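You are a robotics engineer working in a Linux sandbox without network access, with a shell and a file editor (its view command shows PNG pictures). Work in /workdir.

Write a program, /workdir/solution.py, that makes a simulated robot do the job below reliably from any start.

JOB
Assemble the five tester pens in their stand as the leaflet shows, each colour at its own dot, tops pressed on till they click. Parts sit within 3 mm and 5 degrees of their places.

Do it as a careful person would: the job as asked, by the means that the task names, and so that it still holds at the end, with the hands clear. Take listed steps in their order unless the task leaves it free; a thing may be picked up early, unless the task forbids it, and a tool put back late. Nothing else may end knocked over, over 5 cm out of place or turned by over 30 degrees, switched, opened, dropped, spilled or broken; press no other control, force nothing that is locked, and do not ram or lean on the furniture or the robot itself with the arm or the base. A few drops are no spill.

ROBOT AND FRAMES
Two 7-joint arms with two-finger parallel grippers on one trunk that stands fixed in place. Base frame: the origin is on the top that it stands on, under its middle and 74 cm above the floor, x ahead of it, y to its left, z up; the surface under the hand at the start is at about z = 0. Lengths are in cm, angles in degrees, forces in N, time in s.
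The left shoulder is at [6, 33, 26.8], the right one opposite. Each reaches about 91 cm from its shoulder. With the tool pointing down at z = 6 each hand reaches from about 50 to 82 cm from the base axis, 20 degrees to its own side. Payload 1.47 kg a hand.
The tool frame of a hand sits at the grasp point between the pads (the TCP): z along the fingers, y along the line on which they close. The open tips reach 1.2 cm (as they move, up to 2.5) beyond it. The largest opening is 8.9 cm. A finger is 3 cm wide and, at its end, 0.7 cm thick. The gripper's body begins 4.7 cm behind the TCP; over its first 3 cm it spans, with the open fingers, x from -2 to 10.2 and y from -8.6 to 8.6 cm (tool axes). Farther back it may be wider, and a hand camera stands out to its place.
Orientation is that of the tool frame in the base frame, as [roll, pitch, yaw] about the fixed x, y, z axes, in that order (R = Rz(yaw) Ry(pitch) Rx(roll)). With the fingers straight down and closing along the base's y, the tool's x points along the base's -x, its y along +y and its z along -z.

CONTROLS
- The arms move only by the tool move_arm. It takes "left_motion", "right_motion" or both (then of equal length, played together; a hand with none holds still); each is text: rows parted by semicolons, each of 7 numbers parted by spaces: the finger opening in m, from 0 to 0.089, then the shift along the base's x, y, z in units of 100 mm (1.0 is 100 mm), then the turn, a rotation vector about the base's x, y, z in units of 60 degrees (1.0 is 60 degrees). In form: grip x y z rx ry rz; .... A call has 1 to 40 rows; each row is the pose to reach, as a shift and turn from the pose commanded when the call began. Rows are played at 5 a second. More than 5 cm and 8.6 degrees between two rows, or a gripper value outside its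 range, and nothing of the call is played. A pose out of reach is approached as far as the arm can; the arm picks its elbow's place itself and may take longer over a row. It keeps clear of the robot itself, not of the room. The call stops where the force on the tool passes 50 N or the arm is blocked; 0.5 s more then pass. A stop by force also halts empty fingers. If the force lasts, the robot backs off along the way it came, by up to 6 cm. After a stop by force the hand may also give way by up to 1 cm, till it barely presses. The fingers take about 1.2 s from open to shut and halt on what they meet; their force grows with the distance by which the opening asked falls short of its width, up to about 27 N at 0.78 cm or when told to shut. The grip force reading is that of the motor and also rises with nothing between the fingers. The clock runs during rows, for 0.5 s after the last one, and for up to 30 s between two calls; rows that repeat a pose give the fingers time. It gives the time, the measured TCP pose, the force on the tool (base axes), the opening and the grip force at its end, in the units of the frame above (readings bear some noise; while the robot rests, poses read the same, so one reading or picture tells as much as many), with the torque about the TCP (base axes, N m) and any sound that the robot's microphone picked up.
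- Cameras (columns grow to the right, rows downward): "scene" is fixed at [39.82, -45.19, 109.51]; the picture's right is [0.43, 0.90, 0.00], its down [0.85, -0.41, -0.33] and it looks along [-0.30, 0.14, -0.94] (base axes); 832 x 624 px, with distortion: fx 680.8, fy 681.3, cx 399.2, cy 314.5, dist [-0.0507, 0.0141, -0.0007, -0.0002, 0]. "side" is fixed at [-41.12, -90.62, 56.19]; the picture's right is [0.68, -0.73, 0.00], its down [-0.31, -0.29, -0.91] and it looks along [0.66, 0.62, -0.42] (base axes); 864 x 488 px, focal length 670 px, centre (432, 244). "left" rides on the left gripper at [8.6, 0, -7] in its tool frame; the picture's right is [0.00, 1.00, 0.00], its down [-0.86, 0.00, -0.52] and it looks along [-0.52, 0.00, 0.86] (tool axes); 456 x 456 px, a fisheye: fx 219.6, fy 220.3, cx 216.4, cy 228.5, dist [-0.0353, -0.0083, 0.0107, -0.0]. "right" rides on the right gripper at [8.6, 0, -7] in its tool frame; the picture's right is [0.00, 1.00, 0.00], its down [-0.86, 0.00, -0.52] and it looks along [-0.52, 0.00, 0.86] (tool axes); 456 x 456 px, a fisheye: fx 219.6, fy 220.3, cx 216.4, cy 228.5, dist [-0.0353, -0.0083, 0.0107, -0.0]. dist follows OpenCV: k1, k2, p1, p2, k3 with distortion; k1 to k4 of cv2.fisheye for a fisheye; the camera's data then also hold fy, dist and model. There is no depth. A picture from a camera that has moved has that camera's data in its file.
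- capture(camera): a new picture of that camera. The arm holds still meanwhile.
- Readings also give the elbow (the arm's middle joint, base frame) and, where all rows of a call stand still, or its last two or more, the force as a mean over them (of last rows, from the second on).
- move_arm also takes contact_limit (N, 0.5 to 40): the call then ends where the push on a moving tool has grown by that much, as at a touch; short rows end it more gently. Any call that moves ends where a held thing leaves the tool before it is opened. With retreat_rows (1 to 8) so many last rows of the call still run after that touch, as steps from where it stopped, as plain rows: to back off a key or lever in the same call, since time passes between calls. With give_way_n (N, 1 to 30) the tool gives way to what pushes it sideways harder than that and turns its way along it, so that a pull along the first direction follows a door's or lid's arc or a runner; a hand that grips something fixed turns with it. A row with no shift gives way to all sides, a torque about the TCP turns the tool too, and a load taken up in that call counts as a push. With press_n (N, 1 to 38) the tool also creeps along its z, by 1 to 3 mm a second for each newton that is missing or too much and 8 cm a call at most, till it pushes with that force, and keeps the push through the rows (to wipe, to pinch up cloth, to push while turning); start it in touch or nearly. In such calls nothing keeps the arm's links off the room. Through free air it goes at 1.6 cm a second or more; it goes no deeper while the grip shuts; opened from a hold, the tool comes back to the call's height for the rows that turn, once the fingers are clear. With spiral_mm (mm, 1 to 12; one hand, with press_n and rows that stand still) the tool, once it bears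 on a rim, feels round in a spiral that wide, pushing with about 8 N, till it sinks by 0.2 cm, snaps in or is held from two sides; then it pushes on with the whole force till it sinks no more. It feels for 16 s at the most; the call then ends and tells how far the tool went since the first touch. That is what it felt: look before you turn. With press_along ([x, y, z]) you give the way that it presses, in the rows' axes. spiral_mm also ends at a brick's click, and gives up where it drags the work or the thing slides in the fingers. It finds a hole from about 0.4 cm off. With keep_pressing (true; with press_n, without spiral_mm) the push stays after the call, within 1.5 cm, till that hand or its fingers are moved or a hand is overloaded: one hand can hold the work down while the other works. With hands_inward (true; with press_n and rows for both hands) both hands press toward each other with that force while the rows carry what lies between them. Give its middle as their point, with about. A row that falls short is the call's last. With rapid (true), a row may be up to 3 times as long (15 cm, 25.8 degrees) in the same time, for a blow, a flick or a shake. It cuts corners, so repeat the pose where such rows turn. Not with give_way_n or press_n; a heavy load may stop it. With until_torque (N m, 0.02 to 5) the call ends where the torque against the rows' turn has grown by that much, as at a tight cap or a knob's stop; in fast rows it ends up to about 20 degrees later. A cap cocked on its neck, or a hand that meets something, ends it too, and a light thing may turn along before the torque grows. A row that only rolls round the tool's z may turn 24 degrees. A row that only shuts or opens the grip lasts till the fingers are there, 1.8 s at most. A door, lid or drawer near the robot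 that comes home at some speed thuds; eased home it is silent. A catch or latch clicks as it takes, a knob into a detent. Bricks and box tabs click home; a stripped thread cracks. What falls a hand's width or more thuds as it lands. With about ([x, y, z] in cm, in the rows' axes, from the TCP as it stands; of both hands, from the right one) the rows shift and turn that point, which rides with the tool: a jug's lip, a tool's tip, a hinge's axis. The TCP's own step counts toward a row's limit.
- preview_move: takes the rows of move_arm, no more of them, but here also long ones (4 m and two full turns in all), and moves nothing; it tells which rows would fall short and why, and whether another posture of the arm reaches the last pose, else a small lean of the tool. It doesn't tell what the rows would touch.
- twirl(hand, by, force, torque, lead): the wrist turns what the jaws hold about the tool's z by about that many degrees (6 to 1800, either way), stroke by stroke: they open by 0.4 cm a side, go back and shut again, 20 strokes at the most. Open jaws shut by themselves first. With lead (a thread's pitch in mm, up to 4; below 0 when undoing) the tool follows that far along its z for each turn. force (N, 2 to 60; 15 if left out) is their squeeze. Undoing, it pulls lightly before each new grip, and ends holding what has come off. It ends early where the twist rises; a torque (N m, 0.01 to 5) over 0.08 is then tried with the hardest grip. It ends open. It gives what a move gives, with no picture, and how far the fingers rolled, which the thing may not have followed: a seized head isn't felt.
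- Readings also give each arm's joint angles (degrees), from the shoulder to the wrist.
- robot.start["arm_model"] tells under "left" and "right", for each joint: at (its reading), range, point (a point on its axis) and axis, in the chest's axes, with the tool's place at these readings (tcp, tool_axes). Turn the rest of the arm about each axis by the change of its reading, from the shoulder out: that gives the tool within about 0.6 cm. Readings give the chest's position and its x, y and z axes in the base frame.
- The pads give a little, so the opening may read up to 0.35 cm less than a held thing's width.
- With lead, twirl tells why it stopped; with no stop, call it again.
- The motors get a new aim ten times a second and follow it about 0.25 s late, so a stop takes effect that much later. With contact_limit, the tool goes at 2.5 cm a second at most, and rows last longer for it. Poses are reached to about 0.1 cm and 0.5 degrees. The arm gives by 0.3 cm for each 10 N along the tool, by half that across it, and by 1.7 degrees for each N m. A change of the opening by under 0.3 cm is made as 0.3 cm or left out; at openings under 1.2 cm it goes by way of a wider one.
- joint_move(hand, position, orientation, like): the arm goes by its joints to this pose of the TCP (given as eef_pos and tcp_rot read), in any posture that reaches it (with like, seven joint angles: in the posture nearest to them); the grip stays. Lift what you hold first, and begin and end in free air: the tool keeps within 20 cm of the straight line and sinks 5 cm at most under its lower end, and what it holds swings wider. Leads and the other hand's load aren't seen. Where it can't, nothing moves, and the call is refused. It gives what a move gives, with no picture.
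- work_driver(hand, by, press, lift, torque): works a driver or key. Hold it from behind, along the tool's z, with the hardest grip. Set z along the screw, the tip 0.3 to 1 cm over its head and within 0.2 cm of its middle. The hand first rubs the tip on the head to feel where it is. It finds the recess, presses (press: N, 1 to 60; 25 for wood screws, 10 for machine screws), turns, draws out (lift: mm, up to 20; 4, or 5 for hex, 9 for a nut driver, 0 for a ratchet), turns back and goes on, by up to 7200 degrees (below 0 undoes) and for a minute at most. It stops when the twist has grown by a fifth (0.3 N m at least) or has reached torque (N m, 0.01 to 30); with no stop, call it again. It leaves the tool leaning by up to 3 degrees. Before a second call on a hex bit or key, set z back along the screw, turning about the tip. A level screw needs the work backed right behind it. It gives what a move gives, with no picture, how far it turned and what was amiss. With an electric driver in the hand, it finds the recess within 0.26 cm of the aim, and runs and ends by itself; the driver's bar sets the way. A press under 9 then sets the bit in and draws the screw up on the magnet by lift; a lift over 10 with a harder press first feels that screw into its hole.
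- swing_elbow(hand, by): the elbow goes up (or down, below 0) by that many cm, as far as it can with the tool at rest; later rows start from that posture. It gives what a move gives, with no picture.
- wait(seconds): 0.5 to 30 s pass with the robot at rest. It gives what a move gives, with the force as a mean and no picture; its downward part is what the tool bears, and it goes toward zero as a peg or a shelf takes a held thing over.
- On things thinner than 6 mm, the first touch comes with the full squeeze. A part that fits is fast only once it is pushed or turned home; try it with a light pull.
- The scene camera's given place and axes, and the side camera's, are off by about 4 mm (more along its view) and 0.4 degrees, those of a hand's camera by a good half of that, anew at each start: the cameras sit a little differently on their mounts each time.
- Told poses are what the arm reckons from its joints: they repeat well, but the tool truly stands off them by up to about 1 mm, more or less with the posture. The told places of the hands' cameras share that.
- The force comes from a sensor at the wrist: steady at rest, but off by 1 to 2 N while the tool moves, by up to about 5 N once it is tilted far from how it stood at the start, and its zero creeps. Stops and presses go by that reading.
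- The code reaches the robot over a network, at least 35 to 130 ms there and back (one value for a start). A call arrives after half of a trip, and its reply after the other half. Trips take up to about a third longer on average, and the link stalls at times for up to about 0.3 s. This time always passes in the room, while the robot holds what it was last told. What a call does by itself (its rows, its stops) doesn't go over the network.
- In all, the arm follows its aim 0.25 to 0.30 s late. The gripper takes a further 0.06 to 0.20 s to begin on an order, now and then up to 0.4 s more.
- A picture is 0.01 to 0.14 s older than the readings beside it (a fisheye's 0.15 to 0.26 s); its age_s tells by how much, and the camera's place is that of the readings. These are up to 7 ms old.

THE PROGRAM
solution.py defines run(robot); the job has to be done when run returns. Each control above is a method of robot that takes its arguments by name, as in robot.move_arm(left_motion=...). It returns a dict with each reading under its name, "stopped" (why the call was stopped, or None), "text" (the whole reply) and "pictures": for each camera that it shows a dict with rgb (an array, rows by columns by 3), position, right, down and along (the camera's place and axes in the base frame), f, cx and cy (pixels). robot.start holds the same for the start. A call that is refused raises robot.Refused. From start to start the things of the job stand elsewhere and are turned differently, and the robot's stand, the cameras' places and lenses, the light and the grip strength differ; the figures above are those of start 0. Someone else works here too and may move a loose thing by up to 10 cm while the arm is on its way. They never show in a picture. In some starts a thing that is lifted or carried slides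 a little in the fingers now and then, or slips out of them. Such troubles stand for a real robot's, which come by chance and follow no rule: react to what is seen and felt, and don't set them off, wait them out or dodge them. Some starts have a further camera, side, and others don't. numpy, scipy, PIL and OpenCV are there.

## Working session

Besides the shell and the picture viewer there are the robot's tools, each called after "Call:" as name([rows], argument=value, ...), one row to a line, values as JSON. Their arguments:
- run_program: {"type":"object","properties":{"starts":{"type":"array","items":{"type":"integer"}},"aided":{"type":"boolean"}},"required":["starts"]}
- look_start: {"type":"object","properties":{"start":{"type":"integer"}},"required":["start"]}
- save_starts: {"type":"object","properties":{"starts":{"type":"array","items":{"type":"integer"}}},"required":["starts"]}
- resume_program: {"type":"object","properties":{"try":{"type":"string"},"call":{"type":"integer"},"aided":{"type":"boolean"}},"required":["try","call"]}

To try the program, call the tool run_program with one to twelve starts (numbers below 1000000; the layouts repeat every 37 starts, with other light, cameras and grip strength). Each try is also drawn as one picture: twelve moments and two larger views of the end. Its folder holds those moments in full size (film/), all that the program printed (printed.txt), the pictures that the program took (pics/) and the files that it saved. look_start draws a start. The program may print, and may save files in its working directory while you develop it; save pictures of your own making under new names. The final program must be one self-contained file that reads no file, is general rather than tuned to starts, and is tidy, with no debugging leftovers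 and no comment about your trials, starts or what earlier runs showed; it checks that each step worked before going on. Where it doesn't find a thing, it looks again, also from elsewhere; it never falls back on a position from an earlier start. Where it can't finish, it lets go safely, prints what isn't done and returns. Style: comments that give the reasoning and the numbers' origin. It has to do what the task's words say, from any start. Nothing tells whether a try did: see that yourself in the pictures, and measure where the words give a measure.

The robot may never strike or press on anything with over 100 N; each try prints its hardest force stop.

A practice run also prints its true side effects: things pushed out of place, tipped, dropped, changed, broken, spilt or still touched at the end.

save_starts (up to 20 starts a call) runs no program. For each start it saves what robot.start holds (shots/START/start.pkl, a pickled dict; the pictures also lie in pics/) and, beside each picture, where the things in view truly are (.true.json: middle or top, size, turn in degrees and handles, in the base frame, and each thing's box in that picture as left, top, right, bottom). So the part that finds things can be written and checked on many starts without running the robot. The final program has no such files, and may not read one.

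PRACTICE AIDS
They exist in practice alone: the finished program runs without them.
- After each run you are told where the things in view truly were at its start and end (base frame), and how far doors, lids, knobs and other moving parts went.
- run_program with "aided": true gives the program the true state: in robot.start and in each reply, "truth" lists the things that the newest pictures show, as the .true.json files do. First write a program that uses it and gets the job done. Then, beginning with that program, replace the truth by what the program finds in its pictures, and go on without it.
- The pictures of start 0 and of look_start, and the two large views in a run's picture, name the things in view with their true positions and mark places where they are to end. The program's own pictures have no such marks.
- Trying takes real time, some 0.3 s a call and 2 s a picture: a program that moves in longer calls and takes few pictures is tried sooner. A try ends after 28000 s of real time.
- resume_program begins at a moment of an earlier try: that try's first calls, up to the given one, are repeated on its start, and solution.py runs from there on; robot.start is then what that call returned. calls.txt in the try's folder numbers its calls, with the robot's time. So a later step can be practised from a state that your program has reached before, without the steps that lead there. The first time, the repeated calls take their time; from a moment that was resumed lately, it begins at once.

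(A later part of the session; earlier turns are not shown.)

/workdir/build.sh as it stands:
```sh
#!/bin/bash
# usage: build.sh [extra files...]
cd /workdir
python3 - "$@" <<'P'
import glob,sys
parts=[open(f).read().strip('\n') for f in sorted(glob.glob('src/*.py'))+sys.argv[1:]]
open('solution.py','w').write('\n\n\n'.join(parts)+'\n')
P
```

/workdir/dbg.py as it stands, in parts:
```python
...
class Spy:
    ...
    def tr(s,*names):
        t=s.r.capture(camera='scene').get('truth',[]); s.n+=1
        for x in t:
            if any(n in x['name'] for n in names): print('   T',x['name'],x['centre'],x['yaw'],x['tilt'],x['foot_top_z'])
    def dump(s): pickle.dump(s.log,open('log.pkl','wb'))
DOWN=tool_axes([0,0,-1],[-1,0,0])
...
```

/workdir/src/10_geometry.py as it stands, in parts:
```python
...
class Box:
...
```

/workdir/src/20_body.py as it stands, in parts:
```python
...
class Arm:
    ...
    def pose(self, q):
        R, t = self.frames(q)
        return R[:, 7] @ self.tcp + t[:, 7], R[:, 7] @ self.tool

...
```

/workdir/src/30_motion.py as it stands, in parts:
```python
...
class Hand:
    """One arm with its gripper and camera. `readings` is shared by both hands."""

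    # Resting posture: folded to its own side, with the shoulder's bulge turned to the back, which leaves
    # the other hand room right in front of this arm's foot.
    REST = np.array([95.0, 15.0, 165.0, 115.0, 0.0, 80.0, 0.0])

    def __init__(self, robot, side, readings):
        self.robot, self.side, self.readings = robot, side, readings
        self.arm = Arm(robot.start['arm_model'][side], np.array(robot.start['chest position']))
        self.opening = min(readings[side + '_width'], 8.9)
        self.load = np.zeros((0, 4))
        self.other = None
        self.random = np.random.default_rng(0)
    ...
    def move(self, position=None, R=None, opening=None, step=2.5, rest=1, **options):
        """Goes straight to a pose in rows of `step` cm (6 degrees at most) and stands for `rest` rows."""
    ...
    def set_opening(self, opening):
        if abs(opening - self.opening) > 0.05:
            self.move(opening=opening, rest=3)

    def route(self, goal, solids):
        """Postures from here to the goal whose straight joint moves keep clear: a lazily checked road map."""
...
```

```bash
cd /workdir; sed -i 's/REST = np.array(\[95.0, 15.0, 165.0, 115.0, 0.0, 80.0, 0.0\])/REST = np.array([85.0, 15.0, -160.0, 115.0, 0.0, 80.0, 90.0])/' src/30_motion.py; ./build.sh dbg.py exp.py; cat > off.py <<'E'
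import pickle,time,glob,sys
for f in sorted(glob.glob('/workdir/src/*.py')): exec(compile(open(f).read(),f,'exec'))
np.set_printoptions(precision=2,suppress=True,linewidth=170)
class Fake:
    class Refused(Exception): pass
    def __init__(s,i): s.start=pickle.load(open(f'/workdir/shots/{i}/start.pkl','rb'))
def mk(robot):
    rd=dict(robot.start);L=Hand(robot,'left',rd);R=Hand(robot,'right',rd);L.other=R;R.other=L;return L,R
E
python3 -c "
exec(open('off.py').read())
L,R=mk(Fake(1));I=np.eye(3)
solids=[Box([0,0,-5],I,[300,300,12]),Box([30.8,-4.5,3],I,[7,23,6]),Box([35.5,-30.5,6],I,[4,21,12]),Box([60,4.9,13],I,[19,44,27]),Box([80,0,0],I,[20,300,300])]
for h in (L,R):
    print(h.arm.pose(Hand.REST));t=time.time();print(h.route(Hand.REST,solids),time.time()-t)
"
```

```text
(array([[16.5 , 71.86, 32.84]]), array([[[-0.96,  0.25, -0.09],
        [ 0.25,  0.97,  0.01],
        [ 0.09, -0.01, -1.  ]]]))
[array([ 46.06,   5.13, -50.87,  97.9 ,  -3.77,  80.22, -55.9 ]), array([  85.,   15., -160.,  115.,    0.,   80.,   90.])] 0.17221951484680176
(array([[ 16.5 , -71.89,  32.83]]), array([[[-0.96, -0.25, -0.09],
        [-0.25,  0.97, -0.01],
        [ 0.09,  0.02, -1.  ]]]))
[array([  85.,   15., -160.,  115.,    0.,   80.,   90.])] 0.021776676177978516
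```

Call:
run_program(starts=[1], aided=true)

```text
start 1: the program crashed; ended at 10 s after 6 calls; force stops 0; side effects: none; picture: runs/011_start1/film.png
truly, at the start (base frame, cm): black pen barrel middle [31.9, 17.4, 2.7], turned -90.0 degrees; bare black refill middle [35.5, -26.4, 6.6], turned -90.0 degrees; blue pen barrel middle [31.9, 30.0, 2.7], turned -90.0 degrees; bare blue refill middle [35.5, -38.8, 6.6], turned -90.0 degrees; red pen barrel middle [31.9, 21.6, 2.7], turned -90.0 degrees; bare red refill middle [35.5, -30.4, 6.6], turned -90.0 degrees; green pen barrel middle [31.9, 13.2, 2.7], turned -90.0 degrees; bare green refill middle [35.5, -22.2, 6.6], turned -90.0 degrees; orange pen barrel middle [31.9, 25.8, 2.7], turned -90.0 degrees; bare orange refill middle [35.5, -34.7, 6.6], turned -90.0 degrees; black pen top middle [27.6, -30.5, 3.5], turned -90.0 degrees; blue pen top middle [31.9, -32.9, 1.5], turned 69.0 degrees; red pen top middle [24.6, -39.7, 1.5], turned -24.0 degrees; green pen top middle [27.6, -22.1, 3.5], turned -90.0 degrees; orange pen top middle [27.6, -26.3, 3.5], turned -90.0 degrees; tester pen leaflet middle [57.9, 4.9, 13.3], turned -85.0 degrees
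truly, at the end (base frame, cm): black pen barrel middle [31.9, 17.4, 2.7], turned -90.0 degrees; bare black refill middle [35.5, -26.4, 6.6], turned -90.0 degrees; blue pen barrel middle [31.9, 30.0, 2.7], turned -90.0 degrees; bare blue refill middle [35.5, -38.8, 6.6], turned -90.0 degrees; red pen barrel middle [31.9, 21.6, 2.7], turned -90.0 degrees; bare red refill middle [35.5, -30.4, 6.6], turned -90.0 degrees; green pen barrel middle [31.9, 13.2, 2.7], turned -90.0 degrees; bare green refill middle [35.5, -22.2, 6.6], turned -90.0 degrees; orange pen barrel middle [31.9, 25.8, 2.7], turned -90.0 degrees; bare orange refill middle [35.5, -34.7, 6.6], turned -90.0 degrees; black pen top middle [27.6, -30.5, 3.5], turned -90.0 degrees; blue pen top middle [31.9, -32.9, 1.5], turned 69.0 degrees; red pen top middle [24.6, -39.7, 1.5], turned -24.0 degrees; green pen top middle [27.6, -22.1, 3.5], turned -90.0 degrees; orange pen top middle [27.6, -26.3, 3.5], turned -90.0 degrees; sign post middle [19.8, -76.7, 7.0], turned -90.0 degrees
  #1 join r [39.13, -52.79, 28.58] [169.3, 6.4, -175.7] F [-0.7, -0.1, 0.7] w 8.89 q [-35, -16, -2, 124, 12, 75, 134] dq 0  
  #2 join r [35.33, -58.65, 23.56] [162.2, 4.8, -173.0] F [-0.4, -0.6, 0.9] w 8.89 q [-6, -8, -41, 122, 9, 76, 123] dq 1  
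  #3 join r [29.53, -64.11, 20.3] [161.9, -0.8, -170.3] F [-0.4, -0.1, 0.2] w 8.89 q [17, 0, -74, 120, 6, 78, 112] dq 8  
  #4 join r [23.08, -69.22, 23.92] [168.5, -5.6, -168.2] F [-0.2, 0.0, 0.1] w 8.89 q [48, 9, -115, 117, 5, 79, 100] dq 7  
  #5 join r [16.48, -71.86, 32.82] [179.0, -5.1, -165.7] F [0.1, 0.3, -0.4] w 8.89 q [77, 16, -153, 115, 2, 80, 88] dq 8  
  #6 move l [46.21, 2.04, 33.17] [-180.0, 0.0, 179.9] F [0.0, 0.2, -0.1] w 2.96 q [31, 6, 7, 93, -1, 81, -142]   
Traceback (most recent call last):
  File "solution.py", line 426, in run
    goto(L,p+[0,0,7],Rg,solids)
    ~~~~^^^^^^^^^^^^^^^^^^^^^^^
  File "solution.py", line 413, in goto
    if not np.isfinite(c.min()): raise Trouble('no posture')
                                 ^^^^^^^^^^^^^^^^^^^^^^^^^^^
<run_path>.Trouble: no posture
```

```bash
cd /workdir; d=$(ls -d runs/* | tail -1); cut -c1-200 $d/printed.txt | head -66
```

```text
  #1 join r [39.13, -52.79, 28.58] [169.3, 6.4, -175.7] F [-0.7, -0.1, 0.7] w 8.89 q [-35, -16, -2, 124, 12, 75, 134] dq 0  
  #2 join r [35.33, -58.65, 23.56] [162.2, 4.8, -173.0] F [-0.4, -0.6, 0.9] w 8.89 q [-6, -8, -41, 122, 9, 76, 123] dq 1  
  #3 join r [29.53, -64.11, 20.3] [161.9, -0.8, -170.3] F [-0.4, -0.1, 0.2] w 8.89 q [17, 0, -74, 120, 6, 78, 112] dq 8  
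  #4 join r [23.08, -69.22, 23.92] [168.5, -5.6, -168.2] F [-0.2, 0.0, 0.1] w 8.89 q [48, 9, -115, 117, 5, 79, 100] dq 7  
  #5 join r [16.48, -71.86, 32.82] [179.0, -5.1, -165.7] F [0.1, 0.3, -0.4] w 8.89 q [77, 16, -153, 115, 2, 80, 88] dq 8  
  #6 move l [46.21, 2.04, 33.17] [-180.0, 0.0, 179.9] F [0.0, 0.2, -0.1] w 2.96 q [31, 6, 7, 93, -1, 81, -142]   
Traceback (most recent call last):
  File "solution.py", line 426, in run
    goto(L,p+[0,0,7],Rg,solids)
    ~~~~^^^^^^^^^^^^^^^^^^^^^^^
  File "solution.py", line 413, in goto
    if not np.isfinite(c.min()): raise Trouble('no posture')
                                 ^^^^^^^^^^^^^^^^^^^^^^^^^^^
<run_path>.Trouble: no posture
```

```bash
cd /workdir; sed -i 's/Box(\[60,4.9,13\],I,\[19,44,27\])/Box([59.5,4.9,11],turn([0,1,0],27),[10,44,30])/' exp.py;  ./build.sh dbg.py exp.py
```

```text
(no output)
```

Call:
run_program(starts=[1], aided=true)

```text
start 1: the program ran to its end; ended at 131 s after 90 calls; force stops 0; side effects: pen top black is still touched; picture: runs/012_start1/film.png
truly, at the start (base frame, cm): black pen barrel middle [31.9, 17.4, 2.7], turned -90.0 degrees; bare black refill middle [35.5, -26.4, 6.6], turned -90.0 degrees; blue pen barrel middle [31.9, 30.0, 2.7], turned -90.0 degrees; bare blue refill middle [35.5, -38.8, 6.6], turned -90.0 degrees; red pen barrel middle [31.9, 21.6, 2.7], turned -90.0 degrees; bare red refill middle [35.5, -30.4, 6.6], turned -90.0 degrees; green pen barrel middle [31.9, 13.2, 2.7], turned -90.0 degrees; bare green refill middle [35.5, -22.2, 6.6], turned -90.0 degrees; orange pen barrel middle [31.9, 25.8, 2.7], turned -90.0 degrees; bare orange refill middle [35.5, -34.7, 6.6], turned -90.0 degrees; black pen top middle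 [27.6, -30.5, 3.5], turned -90.0 degrees; blue pen top middle [31.9, -32.9, 1.5], turned 69.0 degrees; red pen top middle [24.6, -39.7, 1.5], turned -24.0 degrees; green pen top middle [27.6, -22.1, 3.5], turned -90.0 degrees; orange pen top middle [27.6, -26.3, 3.5], turned -90.0 degrees; tester pen leaflet middle [57.9, 4.9, 13.3], turned -85.0 degrees
truly, at the end (base frame, cm): black pen barrel middle [31.4, 3.8, 7.4], turned -67.0 degrees; bare black refill middle [20.3, 10.9, 0.8], turned -58.0 degrees; blue pen barrel middle [31.6, -0.3, 7.4], turned -67.0 degrees; bare blue refill middle [35.5, -38.8, 6.6], turned -90.0 degrees; red pen barrel middle [31.9, 21.6, 2.7], turned -90.0 degrees; bare red refill middle [35.5, -30.4, 6.6], turned -90.0 degrees; green pen barrel middle [31.8, 13.2, 2.7], turned -90.0 degrees; bare green refill middle [35.5, -22.2, 6.6], turned -90.0 degrees; orange pen barrel middle [31.9, 25.8, 2.7], turned -90.0 degrees; bare orange refill middle [35.5, -34.7, 6.6], turned -90.0 degrees; black pen top middle [31.4, 3.9, 15.4], turned -90.0 degrees; blue pen top middle [31.9, -32.9, 1.5], turned 69.0 degrees; red pen top middle [24.6, -39.7, 1.5], turned -24.0 degrees; green pen top middle [27.5, -22.1, 3.5], turned -90.0 degrees; orange pen top middle [27.5, -26.3, 3.5], turned -90.0 degrees; pen tester stand middle [30.8, -4.5, 3.4], turned -90.0 degrees
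[31.3, 3.9, 7.4] -68.0 5 [1.5, 13.3]
   T bare black refill [31.8, 3.9, 11.1] -90.0 5 [5.9, 16.4]
   T black pen top [27.5, -30.5, 3.5] -90.0 0 [1.7, 5.3]
  #69 move r [31.53, 3.91, 17.37] [180.0, 0.2, -180.0] F [-0.2, 0.1, 0.3] w 2.0 q [85, 0, -29, 127, 0, 54, -124]   
   T black pen barrel [31.3, 3.9, 7.4] -68.0 5 [1.5, 13.3]
   T bare black refill [31.8, 4.2, 11.1] -88.0 8 [5.9, 16.4]
   T black pen top [27.5, -30.5, 3.5] -90.0 0 [1.7, 5.3]
  #71 move r [31.52, 3.89, 21.99] [179.8, -0.2, -180.0] F [-0.2, 0.0, 0.1] w 2.99 q [84, -4, -28, 122, -2, 61, -123]   ['heard: thud']
  #72 move r [40.08, 3.91, 15.01] [-180.0, 0.1, 180.0] F [-0.1, -0.1, 0.1] w 2.99 q [76, 13, -30, 116, 8, 53, -139]   
  #74 move r [31.48, 3.83, 22.0] [-180.0, 0.1, 180.0] F [0.0, -0.1, 0.3] w 2.99 q [82, -4, -26, 122, -2, 61, -123]   
  #75 move r [27.61, -30.43, 19.92] [-179.9, -0.3, -179.9] F [0.0, 0.1, 0.3] w 2.99 q [52, -67, -36, 160, -33, 84, -139]   
  #76 move r [27.58, -30.53, 5.68] [-179.7, 0.2, 180.0] F [0.4, 0.0, 0.5] w 2.99 q [50, -50, -60, 175, -57, 53, -136]   
  #77 move r [27.6, -30.45, 5.58] [179.8, -0.2, 180.0] F [0.0, 0.2, 0.2] w 2.99 q [50, -50, -61, 174, -56, 52, -136]   
  #78 move r [27.58, -30.56, 5.57] [179.8, -0.2, 180.0] F [0.0, -0.1, 0.0] w 2.99 q [50, -50, -61, 174, -56, 52, -137]   
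  #79 move r [27.62, -30.44, 5.63] [-179.7, 0.3, -179.9] F [-0.2, 0.1, 0.2] w 2.99 q [50, -50, -60, 175, -57, 52, -136]   
  #81 move r [27.61, -30.44, 5.63] [-179.7, 0.3, -179.9] F [-0.2, 0.2, 0.2] w 1.25 q [50, -50, -60, 175, -57, 52, -136]   
  #82 move r [27.66, -30.48, 20.04] [179.8, 0.0, 180.0] F [-0.1, 0.0, 0.2] w 1.25 q [52, -67, -36, 160, -33, 84, -140]   
   T black pen barrel [31.4, 3.8, 7.4] -67.0 5 [1.5, 13.3]
   T bare black refill [20.3, 10.9, 0.8] -58.0 83 [-0.2, 1.7]
   T black pen top [27.6, -30.5, 17.9] -90.0 0 [16.1, 19.7]
  #85 move r [31.47, 3.93, 19.99] [180.0, 0.0, 180.0] F [0.0, -0.3, 0.1] w 1.25 q [86, -2, -30, 124, -2, 58, -123]   
  #86 move r [31.49, 3.77, 17.52] [180.0, 0.0, 179.9] F [0.1, 0.1, 0.1] w 1.25 q [85, -1, -30, 127, 0, 54, -124]   
  #87 move r [31.52, 3.99, 17.49] [180.0, 0.0, 179.9] F [0.0, -0.1, 0.3] w 1.25 q [85, 0, -30, 126, 0, 54, -124]   
  #88 move r [31.51, 3.9, 17.49] [180.0, 0.0, 179.9] F [0.0, -0.1, 0.2] w 1.25 q [85, 0, -30, 127, 0, 54, -124]   
   T black pen barrel [31.4, 3.8, 7.4] -67.0 5 [1.5, 13.3]
   T bare black refill [20.3, 10.9, 0.8] -58.0 83 [-0.2, 1.7]
   T black pen top [31.4, 3.9, 15.4] -90.0 0 [13.6, 17.2]
```

```bash
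cd /workdir; d=$(ls -d runs/* | tail -1); cut -c1-200 $d/printed.txt | sed -n '6,70p'
```

```text
  #6 move l [46.21, 2.04, 33.17] [-180.0, 0.0, 179.9] F [0.1, 0.0, 0.1] w 2.96 q [31, 6, 7, 93, -1, 81, -142]   
  #7 join l [44.29, 11.16, 18.28] [173.1, -21.1, -177.1] F [0.1, -0.2, 0.7] w 2.96 q [1, 16, 29, 105, -2, 82, -147] dq 0  
  #8 join l [37.68, 17.43, 11.37] [-179.8, -39.9, 179.6] F [-0.1, -0.2, 1.0] w 2.96 q [-29, 27, 51, 116, -4, 84, -152] dq 0  
  #9 move l [37.76, 17.36, 4.29] [-179.9, -39.9, -179.8] F [-0.4, 0.3, 0.6] w 2.96 q [-24, 36, 46, 118, -10, 75, -150]  {'contact_limit': 6} 
  #10 move l [37.77, 17.35, 4.29] [179.5, -39.9, -179.4] F [-0.7, 0.2, 0.4] w 1.12 q [-24, 36, 46, 118, -10, 75, -149]   
  #11 move l [37.69, 17.4, 12.42] [-179.9, -40.2, 179.7] F [-0.6, 0.3, 0.4] w 1.12 q [-29, 26, 52, 115, -3, 85, -152]   
  #12 join l [35.69, 8.82, 21.25] [160.1, 4.7, -158.2] F [0.2, 0.2, 0.3] w 1.12 q [-26, -7, 70, 121, -6, 78, -113] dq 0  
  #13 join l [30.35, 2.7, 21.56] [179.9, 50.2, -135.0] F [0.0, 0.1, -0.4] w 1.12 q [-23, -40, 88, 127, -9, 70, -72] dq 1  
  #14 move l [30.37, 2.81, 18.69] [179.9, 50.1, -135.0] F [0.2, -0.4, -0.2] w 1.12 q [-26, -40, 92, 129, -8, 66, -70]   
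  #15 move l [30.34, 2.7, 18.6] [-179.6, 49.7, -134.6] F [0.1, -0.1, -0.2] w 1.12 q [-26, -40, 92, 129, -8, 66, -70]   
  #16 move l [30.32, 2.71, 18.63] [179.8, 50.1, -135.6] F [0.2, 0.0, -0.2] w 1.12 q [-26, -40, 92, 129, -8, 66, -70]   
  #17 move l [30.33, 2.81, 18.63] [179.9, 50.1, -135.0] F [0.1, -0.1, -0.3] w 1.12 q [-26, -40, 92, 129, -8, 66, -70]   
  #19 move l [30.44, 2.75, 16.05] [-179.6, 49.8, -134.6] F [0.3, 0.1, 0.5] w 1.12 q [-29, -41, 96, 130, -7, 63, -68]  {'contact_limit': 3} ["stopped in row 2 (left hand): the force on the tool changed
   T black pen barrel [31.5, 3.9, 10.2] -61.0 1 [4.3, 16.1]
  #21 move l [30.35, 2.77, 16.04] [-179.5, 49.9, -134.5] F [0.0, -0.1, -0.4] w 2.96 q [-29, -41, 96, 130, -7, 63, -68]   
  #22 move l [27.64, 0.08, 22.27] [-179.5, 49.9, -134.5] F [0.0, 0.0, -0.1] w 2.96 q [-24, -39, 91, 122, -8, 75, -70]   
   T black pen barrel [31.4, 3.9, 7.4] -68.0 5 [1.5, 13.3]
   T pen tester stand [30.8, -4.5, 3.4] -90.0 0 [0.9, 5.9]
  #25 join l [34.33, 11.96, 18.62] [-138.5, 17.4, -20.8] F [0.1, -0.5, 0.3] w 2.96 q [-51, -44, 93, 120, 7, 84, 2] dq 1  
  #26 join l [36.6, 21.94, 14.76] [-144.4, -21.3, 70.3] F [-0.1, -0.1, 0.5] w 2.96 q [-79, -51, 95, 119, 23, 94, 73] dq 0  
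  #27 join l [37.72, 30.05, 11.34] [-179.7, -40.0, 179.9] F [-0.2, -0.2, 0.5] w 2.96 q [-107, -57, 96, 118, 39, 103, 144] dq 1  
  #28 move l [37.7, 29.96, 4.33] [179.7, -40.1, -179.8] F [0.0, -0.3, 0.6] w 2.96 q [-110, -62, 105, 119, 46, 97, 143]  {'contact_limit': 6} 
  #29 move l [37.7, 29.96, 4.32] [179.7, -40.1, -179.8] F [-0.1, -0.3, 0.4] w 1.17 q [-110, -62, 105, 119, 46, 97, 143]   
  #30 move l [37.75, 29.97, 12.38] [179.7, -40.1, -179.8] F [-0.5, 0.3, 0.5] w 1.17 q [-106, -57, 95, 117, 38, 104, 144]   
  #31 join l [37.98, 27.64, 17.92] [-158.3, -38.6, 105.4] F [-0.2, 0.2, 0.4] w 1.17 q [-86, -53, 91, 117, 20, 97, 98] dq 0  
  #32 join l [39.92, 23.19, 24.69] [-133.2, -25.8, 34.1] F [-0.2, 0.0, 0.1] w 1.17 q [-67, -48, 88, 116, 1, 90, 54] dq 0  
  #33 join l [37.94, 11.34, 23.03] [-131.4, 22.7, -33.9] F [0.1, 0.2, 0.0] w 1.17 q [-52, -39, 96, 117, -9, 83, -4] dq 0  
  #34 join l [30.34, -1.53, 21.58] [180.0, 49.9, -135.0] F [0.3, -0.3, -0.6] w 1.17 q [-36, -30, 103, 117, -17, 75, -64] dq 1  
  #35 move l [30.35, -1.36, 18.67] [180.0, 49.9, -135.1] F [0.3, 0.1, -0.4] w 1.17 q [-38, -32, 106, 120, -16, 71, -62]   
  #36 move l [30.35, -1.47, 18.68] [-180.0, 50.0, -135.1] F [0.3, 0.2, -0.3] w 1.17 q [-38, -33, 106, 119, -16, 71, -62]   
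  #37 move l [30.34, -1.48, 18.56] [179.9, 50.0, -135.1] F [0.1, 0.0, -0.2] w 1.17 q [-38, -33, 106, 119, -16, 71, -62]   
  #38 move l [30.34, -1.47, 18.66] [-180.0, 49.9, -135.1] F [0.5, -0.4, -0.5] w 1.17 q [-38, -33, 106, 119, -16, 71, -62]   
  #40 move l [30.37, -1.51, 15.98] [179.9, 50.0, -134.7] F [0.1, -0.4, 1.1] w 1.12 q [-41, -35, 110, 120, -14, 68, -62]  {'contact_limit': 3} ["stopped in row 2 (left hand): the force on the tool chan
   T blue pen barrel [31.5, -0.3, 10.2] -59.0 1 [4.3, 16.1]
  #42 move l [30.37, -1.51, 15.97] [179.9, 50.0, -134.6] F [0.1, -0.4, 0.2] w 2.96 q [-41, -35, 110, 120, -14, 68, -62]   
  #43 move l [27.58, -4.14, 22.16] [179.9, 50.0, -134.7] F [0.1, -0.3, -0.4] w 2.96 q [-37, -33, 107, 111, -14, 80, -63]   
   T blue pen barrel [31.6, -0.3, 7.4] -67.0 0 [1.5, 13.3]
   T pen tester stand [30.8, -4.5, 3.4] -90.0 0 [0.9, 5.9]
  #46 join l [37.63, 5.58, 35.55] [-152.4, 20.3, -78.0] F [0.5, -0.2, 0.0] w 2.96 q [-15, -24, 61, 112, -13, 80, -36] dq 2  
  #47 join l [45.29, 21.34, 36.97] [-165.4, -0.5, -34.3] F [0.0, -0.5, 0.2] w 2.96 q [3, -17, 18, 112, -9, 80, -12] dq 0  
  #48 join l [47.44, 37.85, 29.89] [-176.3, 4.1, 14.2] F [0.2, -0.1, 0.8] w 2.96 q [22, -9, -25, 113, -7, 80, 13] dq 2  
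  #49 join l [41.94, 53.33, 23.91] [-168.9, 8.2, 65.2] F [0.1, -0.2, 0.7] w 2.96 q [39, -1, -66, 114, -5, 80, 39] dq 5  
  #50 join l [30.83, 65.58, 25.49] [-166.1, -2.7, 115.0] F [0.1, -0.3, 0.4] w 2.96 q [59, 9, -111, 115, 0, 80, 62] dq 5  
  #51 join l [16.53, 71.88, 32.81] [-179.3, -5.2, 165.7] F [-0.3, -0.1, 0.0] w 2.96 q [77, 16, -153, 115, 2, 80, 88] dq 8  
  #52 move r [16.55, -71.85, 32.84] [179.1, -5.1, -165.6] F [0.0, 0.1, -0.2] w 2.03 q [77, 16, -153, 115, 2, 80, 88]   
  #53 join r [28.36, -65.79, 19.06] [167.3, 16.9, -61.0] F [0.1, 0.0, 0.1] w 2.03 q [67, -8, -115, 118, -16, 79, 18] dq 4  
  #54 join r [40.51, -54.99, 18.83] [-169.6, 6.0, 49.2] F [0.3, 0.2, 0.1] w 2.03 q [64, -28, -86, 121, -30, 77, -56] dq 1  
  #55 join r [35.46, -26.38, 19.97] [179.9, 0.1, -179.7] F [0.1, -0.1, 0.1] w 2.03 q [66, -47, -46, 149, -34, 71, -137] dq 0  
  #56 move r [35.51, -26.45, 12.84] [179.8, -0.1, 179.6] F [-0.1, 0.3, 0.2] w 2.03 q [67, -40, -55, 156, -39, 57, -136]   
  #57 move r [35.51, -26.43, 12.83] [-179.8, -0.1, 179.6] F [0.2, 1.3, 0.4] w 0.6 q [67, -40, -55, 156, -39, 57, -136]   
  #58 move r [35.53, -26.41, 28.01] [179.9, 0.0, 180.0] F [-0.1, 0.0, 0.0] w 0.6 q [66, -48, -39, 138, -28, 84, -139]   
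   T bare black refill [35.5, -26.4, 21.8] -90.0 1 [16.5, 27.0]
  #60 move r [31.44, 3.9, 25.98] [179.9, 0.0, 180.0] F [-0.2, 0.0, 0.2] w 0.6 q [87, -6, -30, 118, -3, 68, -122]   
  #61 move r [31.57, 3.86, 25.97] [179.9, 0.0, 180.0] F [0.0, 0.0, 0.2] w 0.6 q [87, -6, -30, 117, -3, 68, -122]   
  #62 move r [31.52, 3.98, 26.04] [179.9, 0.0, 180.0] F [0.1, -0.1, 0.0] w 0.6 q [87, -6, -30, 117, -3, 68, -122]   
  #63 move r [31.44, 3.87, 25.95] [-179.6, 0.0, 180.0] F [-0.1, -0.1, 0.2] w 0.6 q [87, -6, -30, 117, -3, 68, -122]   
   T black pen barrel [31.4, 3.9, 7.4] -68.0 5 [1.5, 13.3]
   T bare black refill [31.4, 3.8, 19.7] -90.0 1 [14.4, 24.9]
   T black pen top [27.5, -30.5, 3.5] -90.0 0 [1.7, 5.3]
  #66 move r [31.53, 3.91, 17.37] [180.0, 0.2, -180.0] F [0.0, 0.1, 1.3] w 0.6 q [85, 0, -29, 127, 0, 54, -124]  {'contact_limit': 2} ["stopped in row 4 (right hand): the force on the tool changed by 
   T black pen barrel [31.3, 3.9, 7.4] -68.0 5 [1.5, 13.3]
   T bare black refill [31.8, 3.9, 11.1] -90.0 5 [5.9, 16.4]
   T black pen top [27.5, -30.5, 3.5] -90.0 0 [1.7, 5.3]
  #69 move r [31.53, 3.91, 17.37] [180.0, 0.2, -180.0] F [-0.2, 0.1, 0.3] w 2.0 q [85, 0, -29, 127, 0, 54, -124]   
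   T black pen barrel [31.3, 3.9, 7.4] -68.0 5 [1.5, 13.3]
```

```bash
cd /workdir; python3 -c "
import pickle,cv2,numpy as np
L=pickle.load(open('runs/012_start1/log.pkl','rb'))
ims=[list(l['pictures'].values())[0]['rgb'][:,:,::-1] for l in L]
print(len(ims))
g=lambda i,y=150:cv2.resize(np.clip(i[y:y+200,120:320]*1.3,0,255).astype(np.uint8),None,fx=2,fy=2,interpolation=cv2.INTER_CUBIC)
cv2.imwrite('v/a.png',np.vstack([np.hstack([g(ims[0],200),g(ims[1],230),g(ims[4])]),np.hstack([g(ims[6],10),g(ims[8]),g(ims[9])])]))
"
```

```text
10
```

View /workdir/v/a.png

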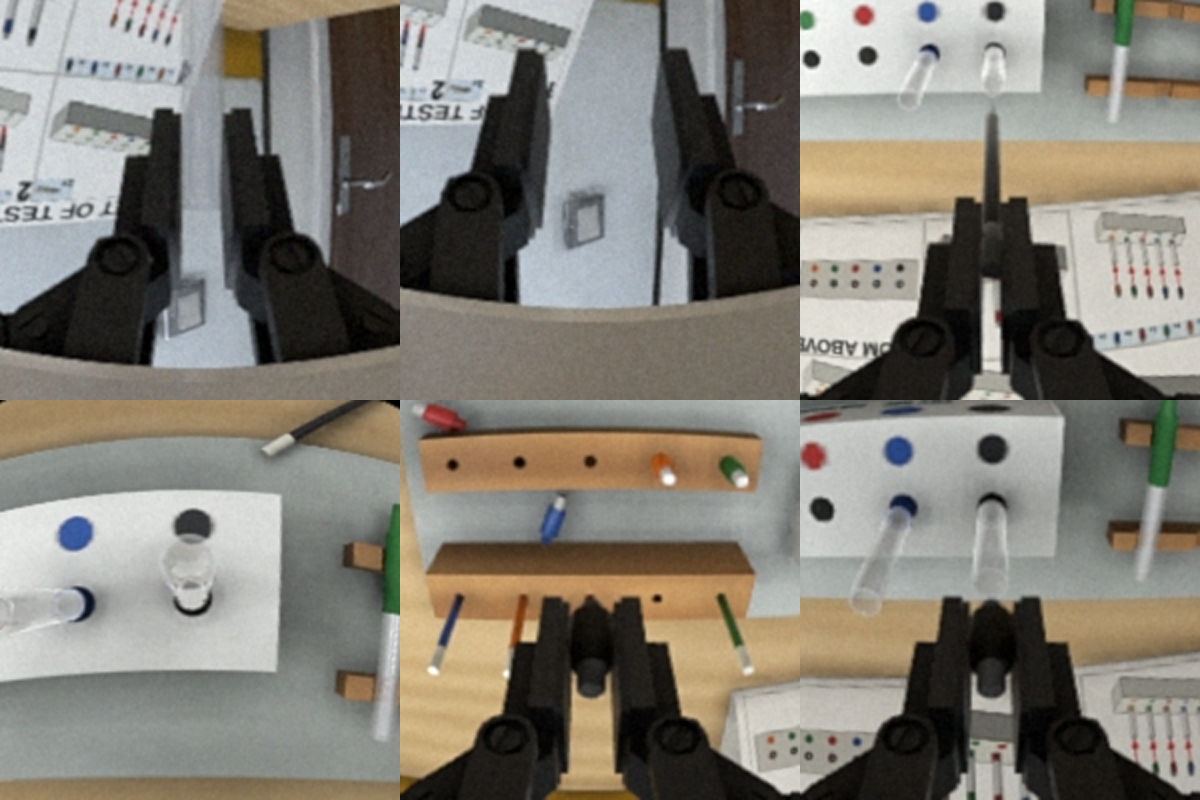

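```bash
cd /workdir; cat > exp.py <<'E'
def run(robot):
    r=Spy(robot);L,Rh=mk(r);A=np.array
    Rh.opening=0.3
    Rh.move(A([31.65,-0.3,17.5]),DOWN);r.tr('blue pen b','black pen t')
    Rh.move(A([31.65,-0.3,17.2]),DOWN);r.tr('blue pen b','black pen t')
    for k in range(14):
        robot.move_arm(right_motion='0.003 0 0 -0.01 0 0 0;0.003 0 0 -0.01 0 0 0');Rh.readings.update(r.move_arm(right_motion='0.003 0 0 0 0 0 0;0.003 0 0 0 0 0 0'))
        if k%3==2:r.tr('blue pen b','black pen t')
        if Rh.force[2]>35: break
    Rh.set_opening(3);r.tr('blue pen b','black pen t')
    r.dump()
E
./build.sh dbg.py exp.py
```

```text
(no output)
```

Call:
resume_program(try="012_start1", call=88, aided=true)

```text
start 1: the program ran to its end; ended at 166 s after 38 calls; force stops 0; side effects: none; picture: runs/013_start1/film.png
truly, at the start (base frame, cm): black pen barrel middle [31.9, 17.4, 2.7], turned -90.0 degrees; bare black refill middle [35.5, -26.4, 6.6], turned -90.0 degrees; blue pen barrel middle [31.9, 30.0, 2.7], turned -90.0 degrees; bare blue refill middle [35.5, -38.8, 6.6], turned -90.0 degrees; red pen barrel middle [31.9, 21.6, 2.7], turned -90.0 degrees; bare red refill middle [35.5, -30.4, 6.6], turned -90.0 degrees; green pen barrel middle [31.9, 13.2, 2.7], turned -90.0 degrees; bare green refill middle [35.5, -22.2, 6.6], turned -90.0 degrees; orange pen barrel middle [31.9, 25.8, 2.7], turned -90.0 degrees; bare orange refill middle [35.5, -34.7, 6.6], turned -90.0 degrees; black pen top middle [27.6, -30.5, 3.5], turned -90.0 degrees; blue pen top middle [31.9, -32.9, 1.5], turned 69.0 degrees; red pen top middle [24.6, -39.7, 1.5], turned -24.0 degrees; green pen top middle [27.6, -22.1, 3.5], turned -90.0 degrees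; orange pen top middle [27.6, -26.3, 3.5], turned -90.0 degrees; tester pen leaflet middle [57.9, 4.9, 13.3], turned -85.0 degrees
truly, at the end (base frame, cm): black pen barrel middle [31.4, 3.9, 7.4], turned -67.0 degrees; bare black refill middle [20.3, 10.9, 0.8], turned -76.0 degrees; blue pen barrel middle [31.6, -0.3, 7.4], turned -67.0 degrees; bare blue refill middle [35.5, -38.8, 6.6], turned -90.0 degrees; red pen barrel middle [31.9, 21.6, 2.7], turned -90.0 degrees; bare red refill middle [35.5, -30.4, 6.6], turned -90.0 degrees; green pen barrel middle [31.8, 13.2, 2.7], turned -90.0 degrees; bare green refill middle [35.5, -22.2, 6.6], turned -90.0 degrees; orange pen barrel middle [31.9, 25.8, 2.7], turned -90.0 degrees; bare orange refill middle [35.5, -34.7, 6.6], turned -90.0 degrees; black pen top middle [31.6, -0.3, 14.4], turned -90.0 degrees; blue pen top middle [31.9, -32.9, 1.5], turned 69.0 degrees; red pen top middle [24.6, -39.7, 1.5], turned -24.0 degrees; green pen top middle [27.5, -22.1, 3.5], turned -90.0 degrees; orange pen top middle [27.5, -26.3, 3.5], turned -90.0 degrees; pen tester stand middle [30.8, -4.5, 3.4], turned -90.0 degrees
blue pen barrel [31.6, -0.3, 7.4] -67.0 0 [1.5, 13.3]
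   T black pen top [31.6, -0.3, 15.1] -90.0 0 [13.3, 16.9]
  #5 move r [31.66, -0.29, 17.14] [-180.0, 0.0, -179.6] F [0.4, 0.0, 0.2] w 1.25 q [83, -7, -30, 134, -4, 53, -125]   
  #6 move r [31.65, -0.3, 17.03] [-180.0, 0.0, -179.6] F [0.2, -0.3, 0.0] w 1.25 q [83, -7, -30, 134, -4, 53, -125]   
  #7 move r [31.65, -0.3, 16.94] [-180.0, 0.0, -179.6] F [0.0, -0.1, 0.1] w 1.25 q [82, -7, -30, 134, -4, 52, -125]   
   T blue pen barrel [31.6, -0.3, 7.4] -67.0 0 [1.5, 13.3]
   T black pen top [31.6, -0.3, 14.8] -90.0 0 [13.0, 16.6]
  #9 move r [31.66, -0.32, 16.83] [-180.0, 0.0, -179.6] F [0.2, -0.1, 0.1] w 1.25 q [82, -7, -30, 134, -4, 52, -125]   
  #10 move r [31.65, -0.29, 16.73] [-180.0, 0.0, -179.6] F [0.1, 0.0, 0.2] w 1.25 q [82, -7, -30, 134, -4, 52, -125]   
  #11 move r [31.66, -0.31, 16.6] [-180.0, 0.0, -179.6] F [0.3, 0.1, 0.1] w 1.25 q [82, -7, -30, 134, -4, 52, -125]   
   T blue pen barrel [31.6, -0.3, 7.4] -67.0 0 [1.5, 13.3]
   T black pen top [31.6, -0.3, 14.5] -90.0 0 [12.7, 16.3]
  #13 move r [31.66, -0.31, 16.57] [-180.0, 0.0, -179.6] F [0.3, -0.1, 1.1] w 1.25 q [82, -6, -30, 134, -4, 52, -125]   
  #14 move r [31.68, -0.29, 16.56] [-180.0, 0.0, -179.6] F [0.3, 0.0, 2.8] w 1.25 q [82, -6, -30, 134, -4, 52, -125]   
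  #15 move r [31.7, -0.23, 16.52] [179.9, 0.0, -179.6] F [0.2, -0.1, 4.3] w 1.25 q [82, -6, -30, 134, -4, 52, -125]   
   T blue pen barrel [31.6, -0.3, 7.4] -67.0 0 [1.5, 13.3]
   T black pen top [31.6, -0.3, 14.4] -90.0 0 [12.6, 16.2]
  #17 move r [31.67, -0.16, 16.54] [179.9, 0.1, -179.6] F [-0.1, -0.3, 6.0] w 1.25 q [82, -6, -30, 134, -4, 51, -125]   
  #18 move r [31.74, -0.13, 16.53] [179.8, 0.1, -179.6] F [-0.1, -0.3, 7.5] w 1.25 q [82, -6, -30, 134, -4, 51, -125]   
  #19 move r [31.75, -0.08, 16.52] [179.7, 0.1, -179.6] F [0.0, -0.2, 9.1] w 1.25 q [82, -6, -30, 134, -4, 51, -125]   
   T blue pen barrel [31.7, -0.2, 7.4] -67.0 1 [1.5, 13.3]
   T black pen top [31.7, -0.1, 14.4] -90.0 0 [12.6, 16.2]
  #21 move r [31.81, -0.1, 16.51] [179.7, 0.2, -179.6] F [0.0, 0.0, 10.7] w 1.25 q [82, -6, -30, 134, -4, 51, -126]   
  #22 move r [31.76, -0.07, 16.5] [179.6, 0.2, -179.6] F [0.0, 0.0, 12.3] w 1.25 q [82, -6, -30, 134, -4, 51, -125]   
  #23 move r [31.77, -0.08, 16.54] [179.6, 0.2, -179.6] F [0.2, -0.1, -0.2] w 3.04 q [82, -6, -30, 134, -4, 51, -125]   
   T blue pen barrel [31.6, -0.3, 7.4] -67.0 0 [1.5, 13.3]
   T black pen top [31.6, -0.3, 14.4] -90.0 0 [12.6, 16.2]
```

```bash
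cd /workdir; d=$(ls -d runs/* | tail -1); cut -c1-200 $d/printed.txt | sed 's/q \[.*\]  *\(.\)/\1/' | head -14
```

```text
  #1 move r [31.64, -0.35, 17.44] [-180.0, 0.0, 179.9] F [0.0, 0.1, 0.1] w 1.25  
   T blue pen barrel [31.6, -0.3, 7.4] -67.0 0 [1.5, 13.3]
   T black pen top [31.6, -0.4, 15.3] -90.0 0 [13.5, 17.1]
  #3 move r [31.68, -0.32, 17.23] [-180.0, 0.0, -179.6] F [0.3, 0.0, 0.1] w 1.25  
   T blue pen barrel [31.6, -0.3, 7.4] -67.0 0 [1.5, 13.3]
   T black pen top [31.6, -0.3, 15.1] -90.0 0 [13.3, 16.9]
  #5 move r [31.66, -0.29, 17.14] [-180.0, 0.0, -179.6] F [0.4, 0.0, 0.2] w 1.25  
  #6 move r [31.65, -0.3, 17.03] [-180.0, 0.0, -179.6] F [0.2, -0.3, 0.0] w 1.25  
  #7 move r [31.65, -0.3, 16.94] [-180.0, 0.0, -179.6] F [0.0, -0.1, 0.1] w 1.25  
   T blue pen barrel [31.6, -0.3, 7.4] -67.0 0 [1.5, 13.3]
   T black pen top [31.6, -0.3, 14.8] -90.0 0 [13.0, 16.6]
  #9 move r [31.66, -0.32, 16.83] [-180.0, 0.0, -179.6] F [0.2, -0.1, 0.1] w 1.25  
  #10 move r [31.65, -0.29, 16.73] [-180.0, 0.0, -179.6] F [0.1, 0.0, 0.2] w 1.25  
  #11 move r [31.66, -0.31, 16.6] [-180.0, 0.0, -179.6] F [0.3, 0.1, 0.1] w 1.25  
```

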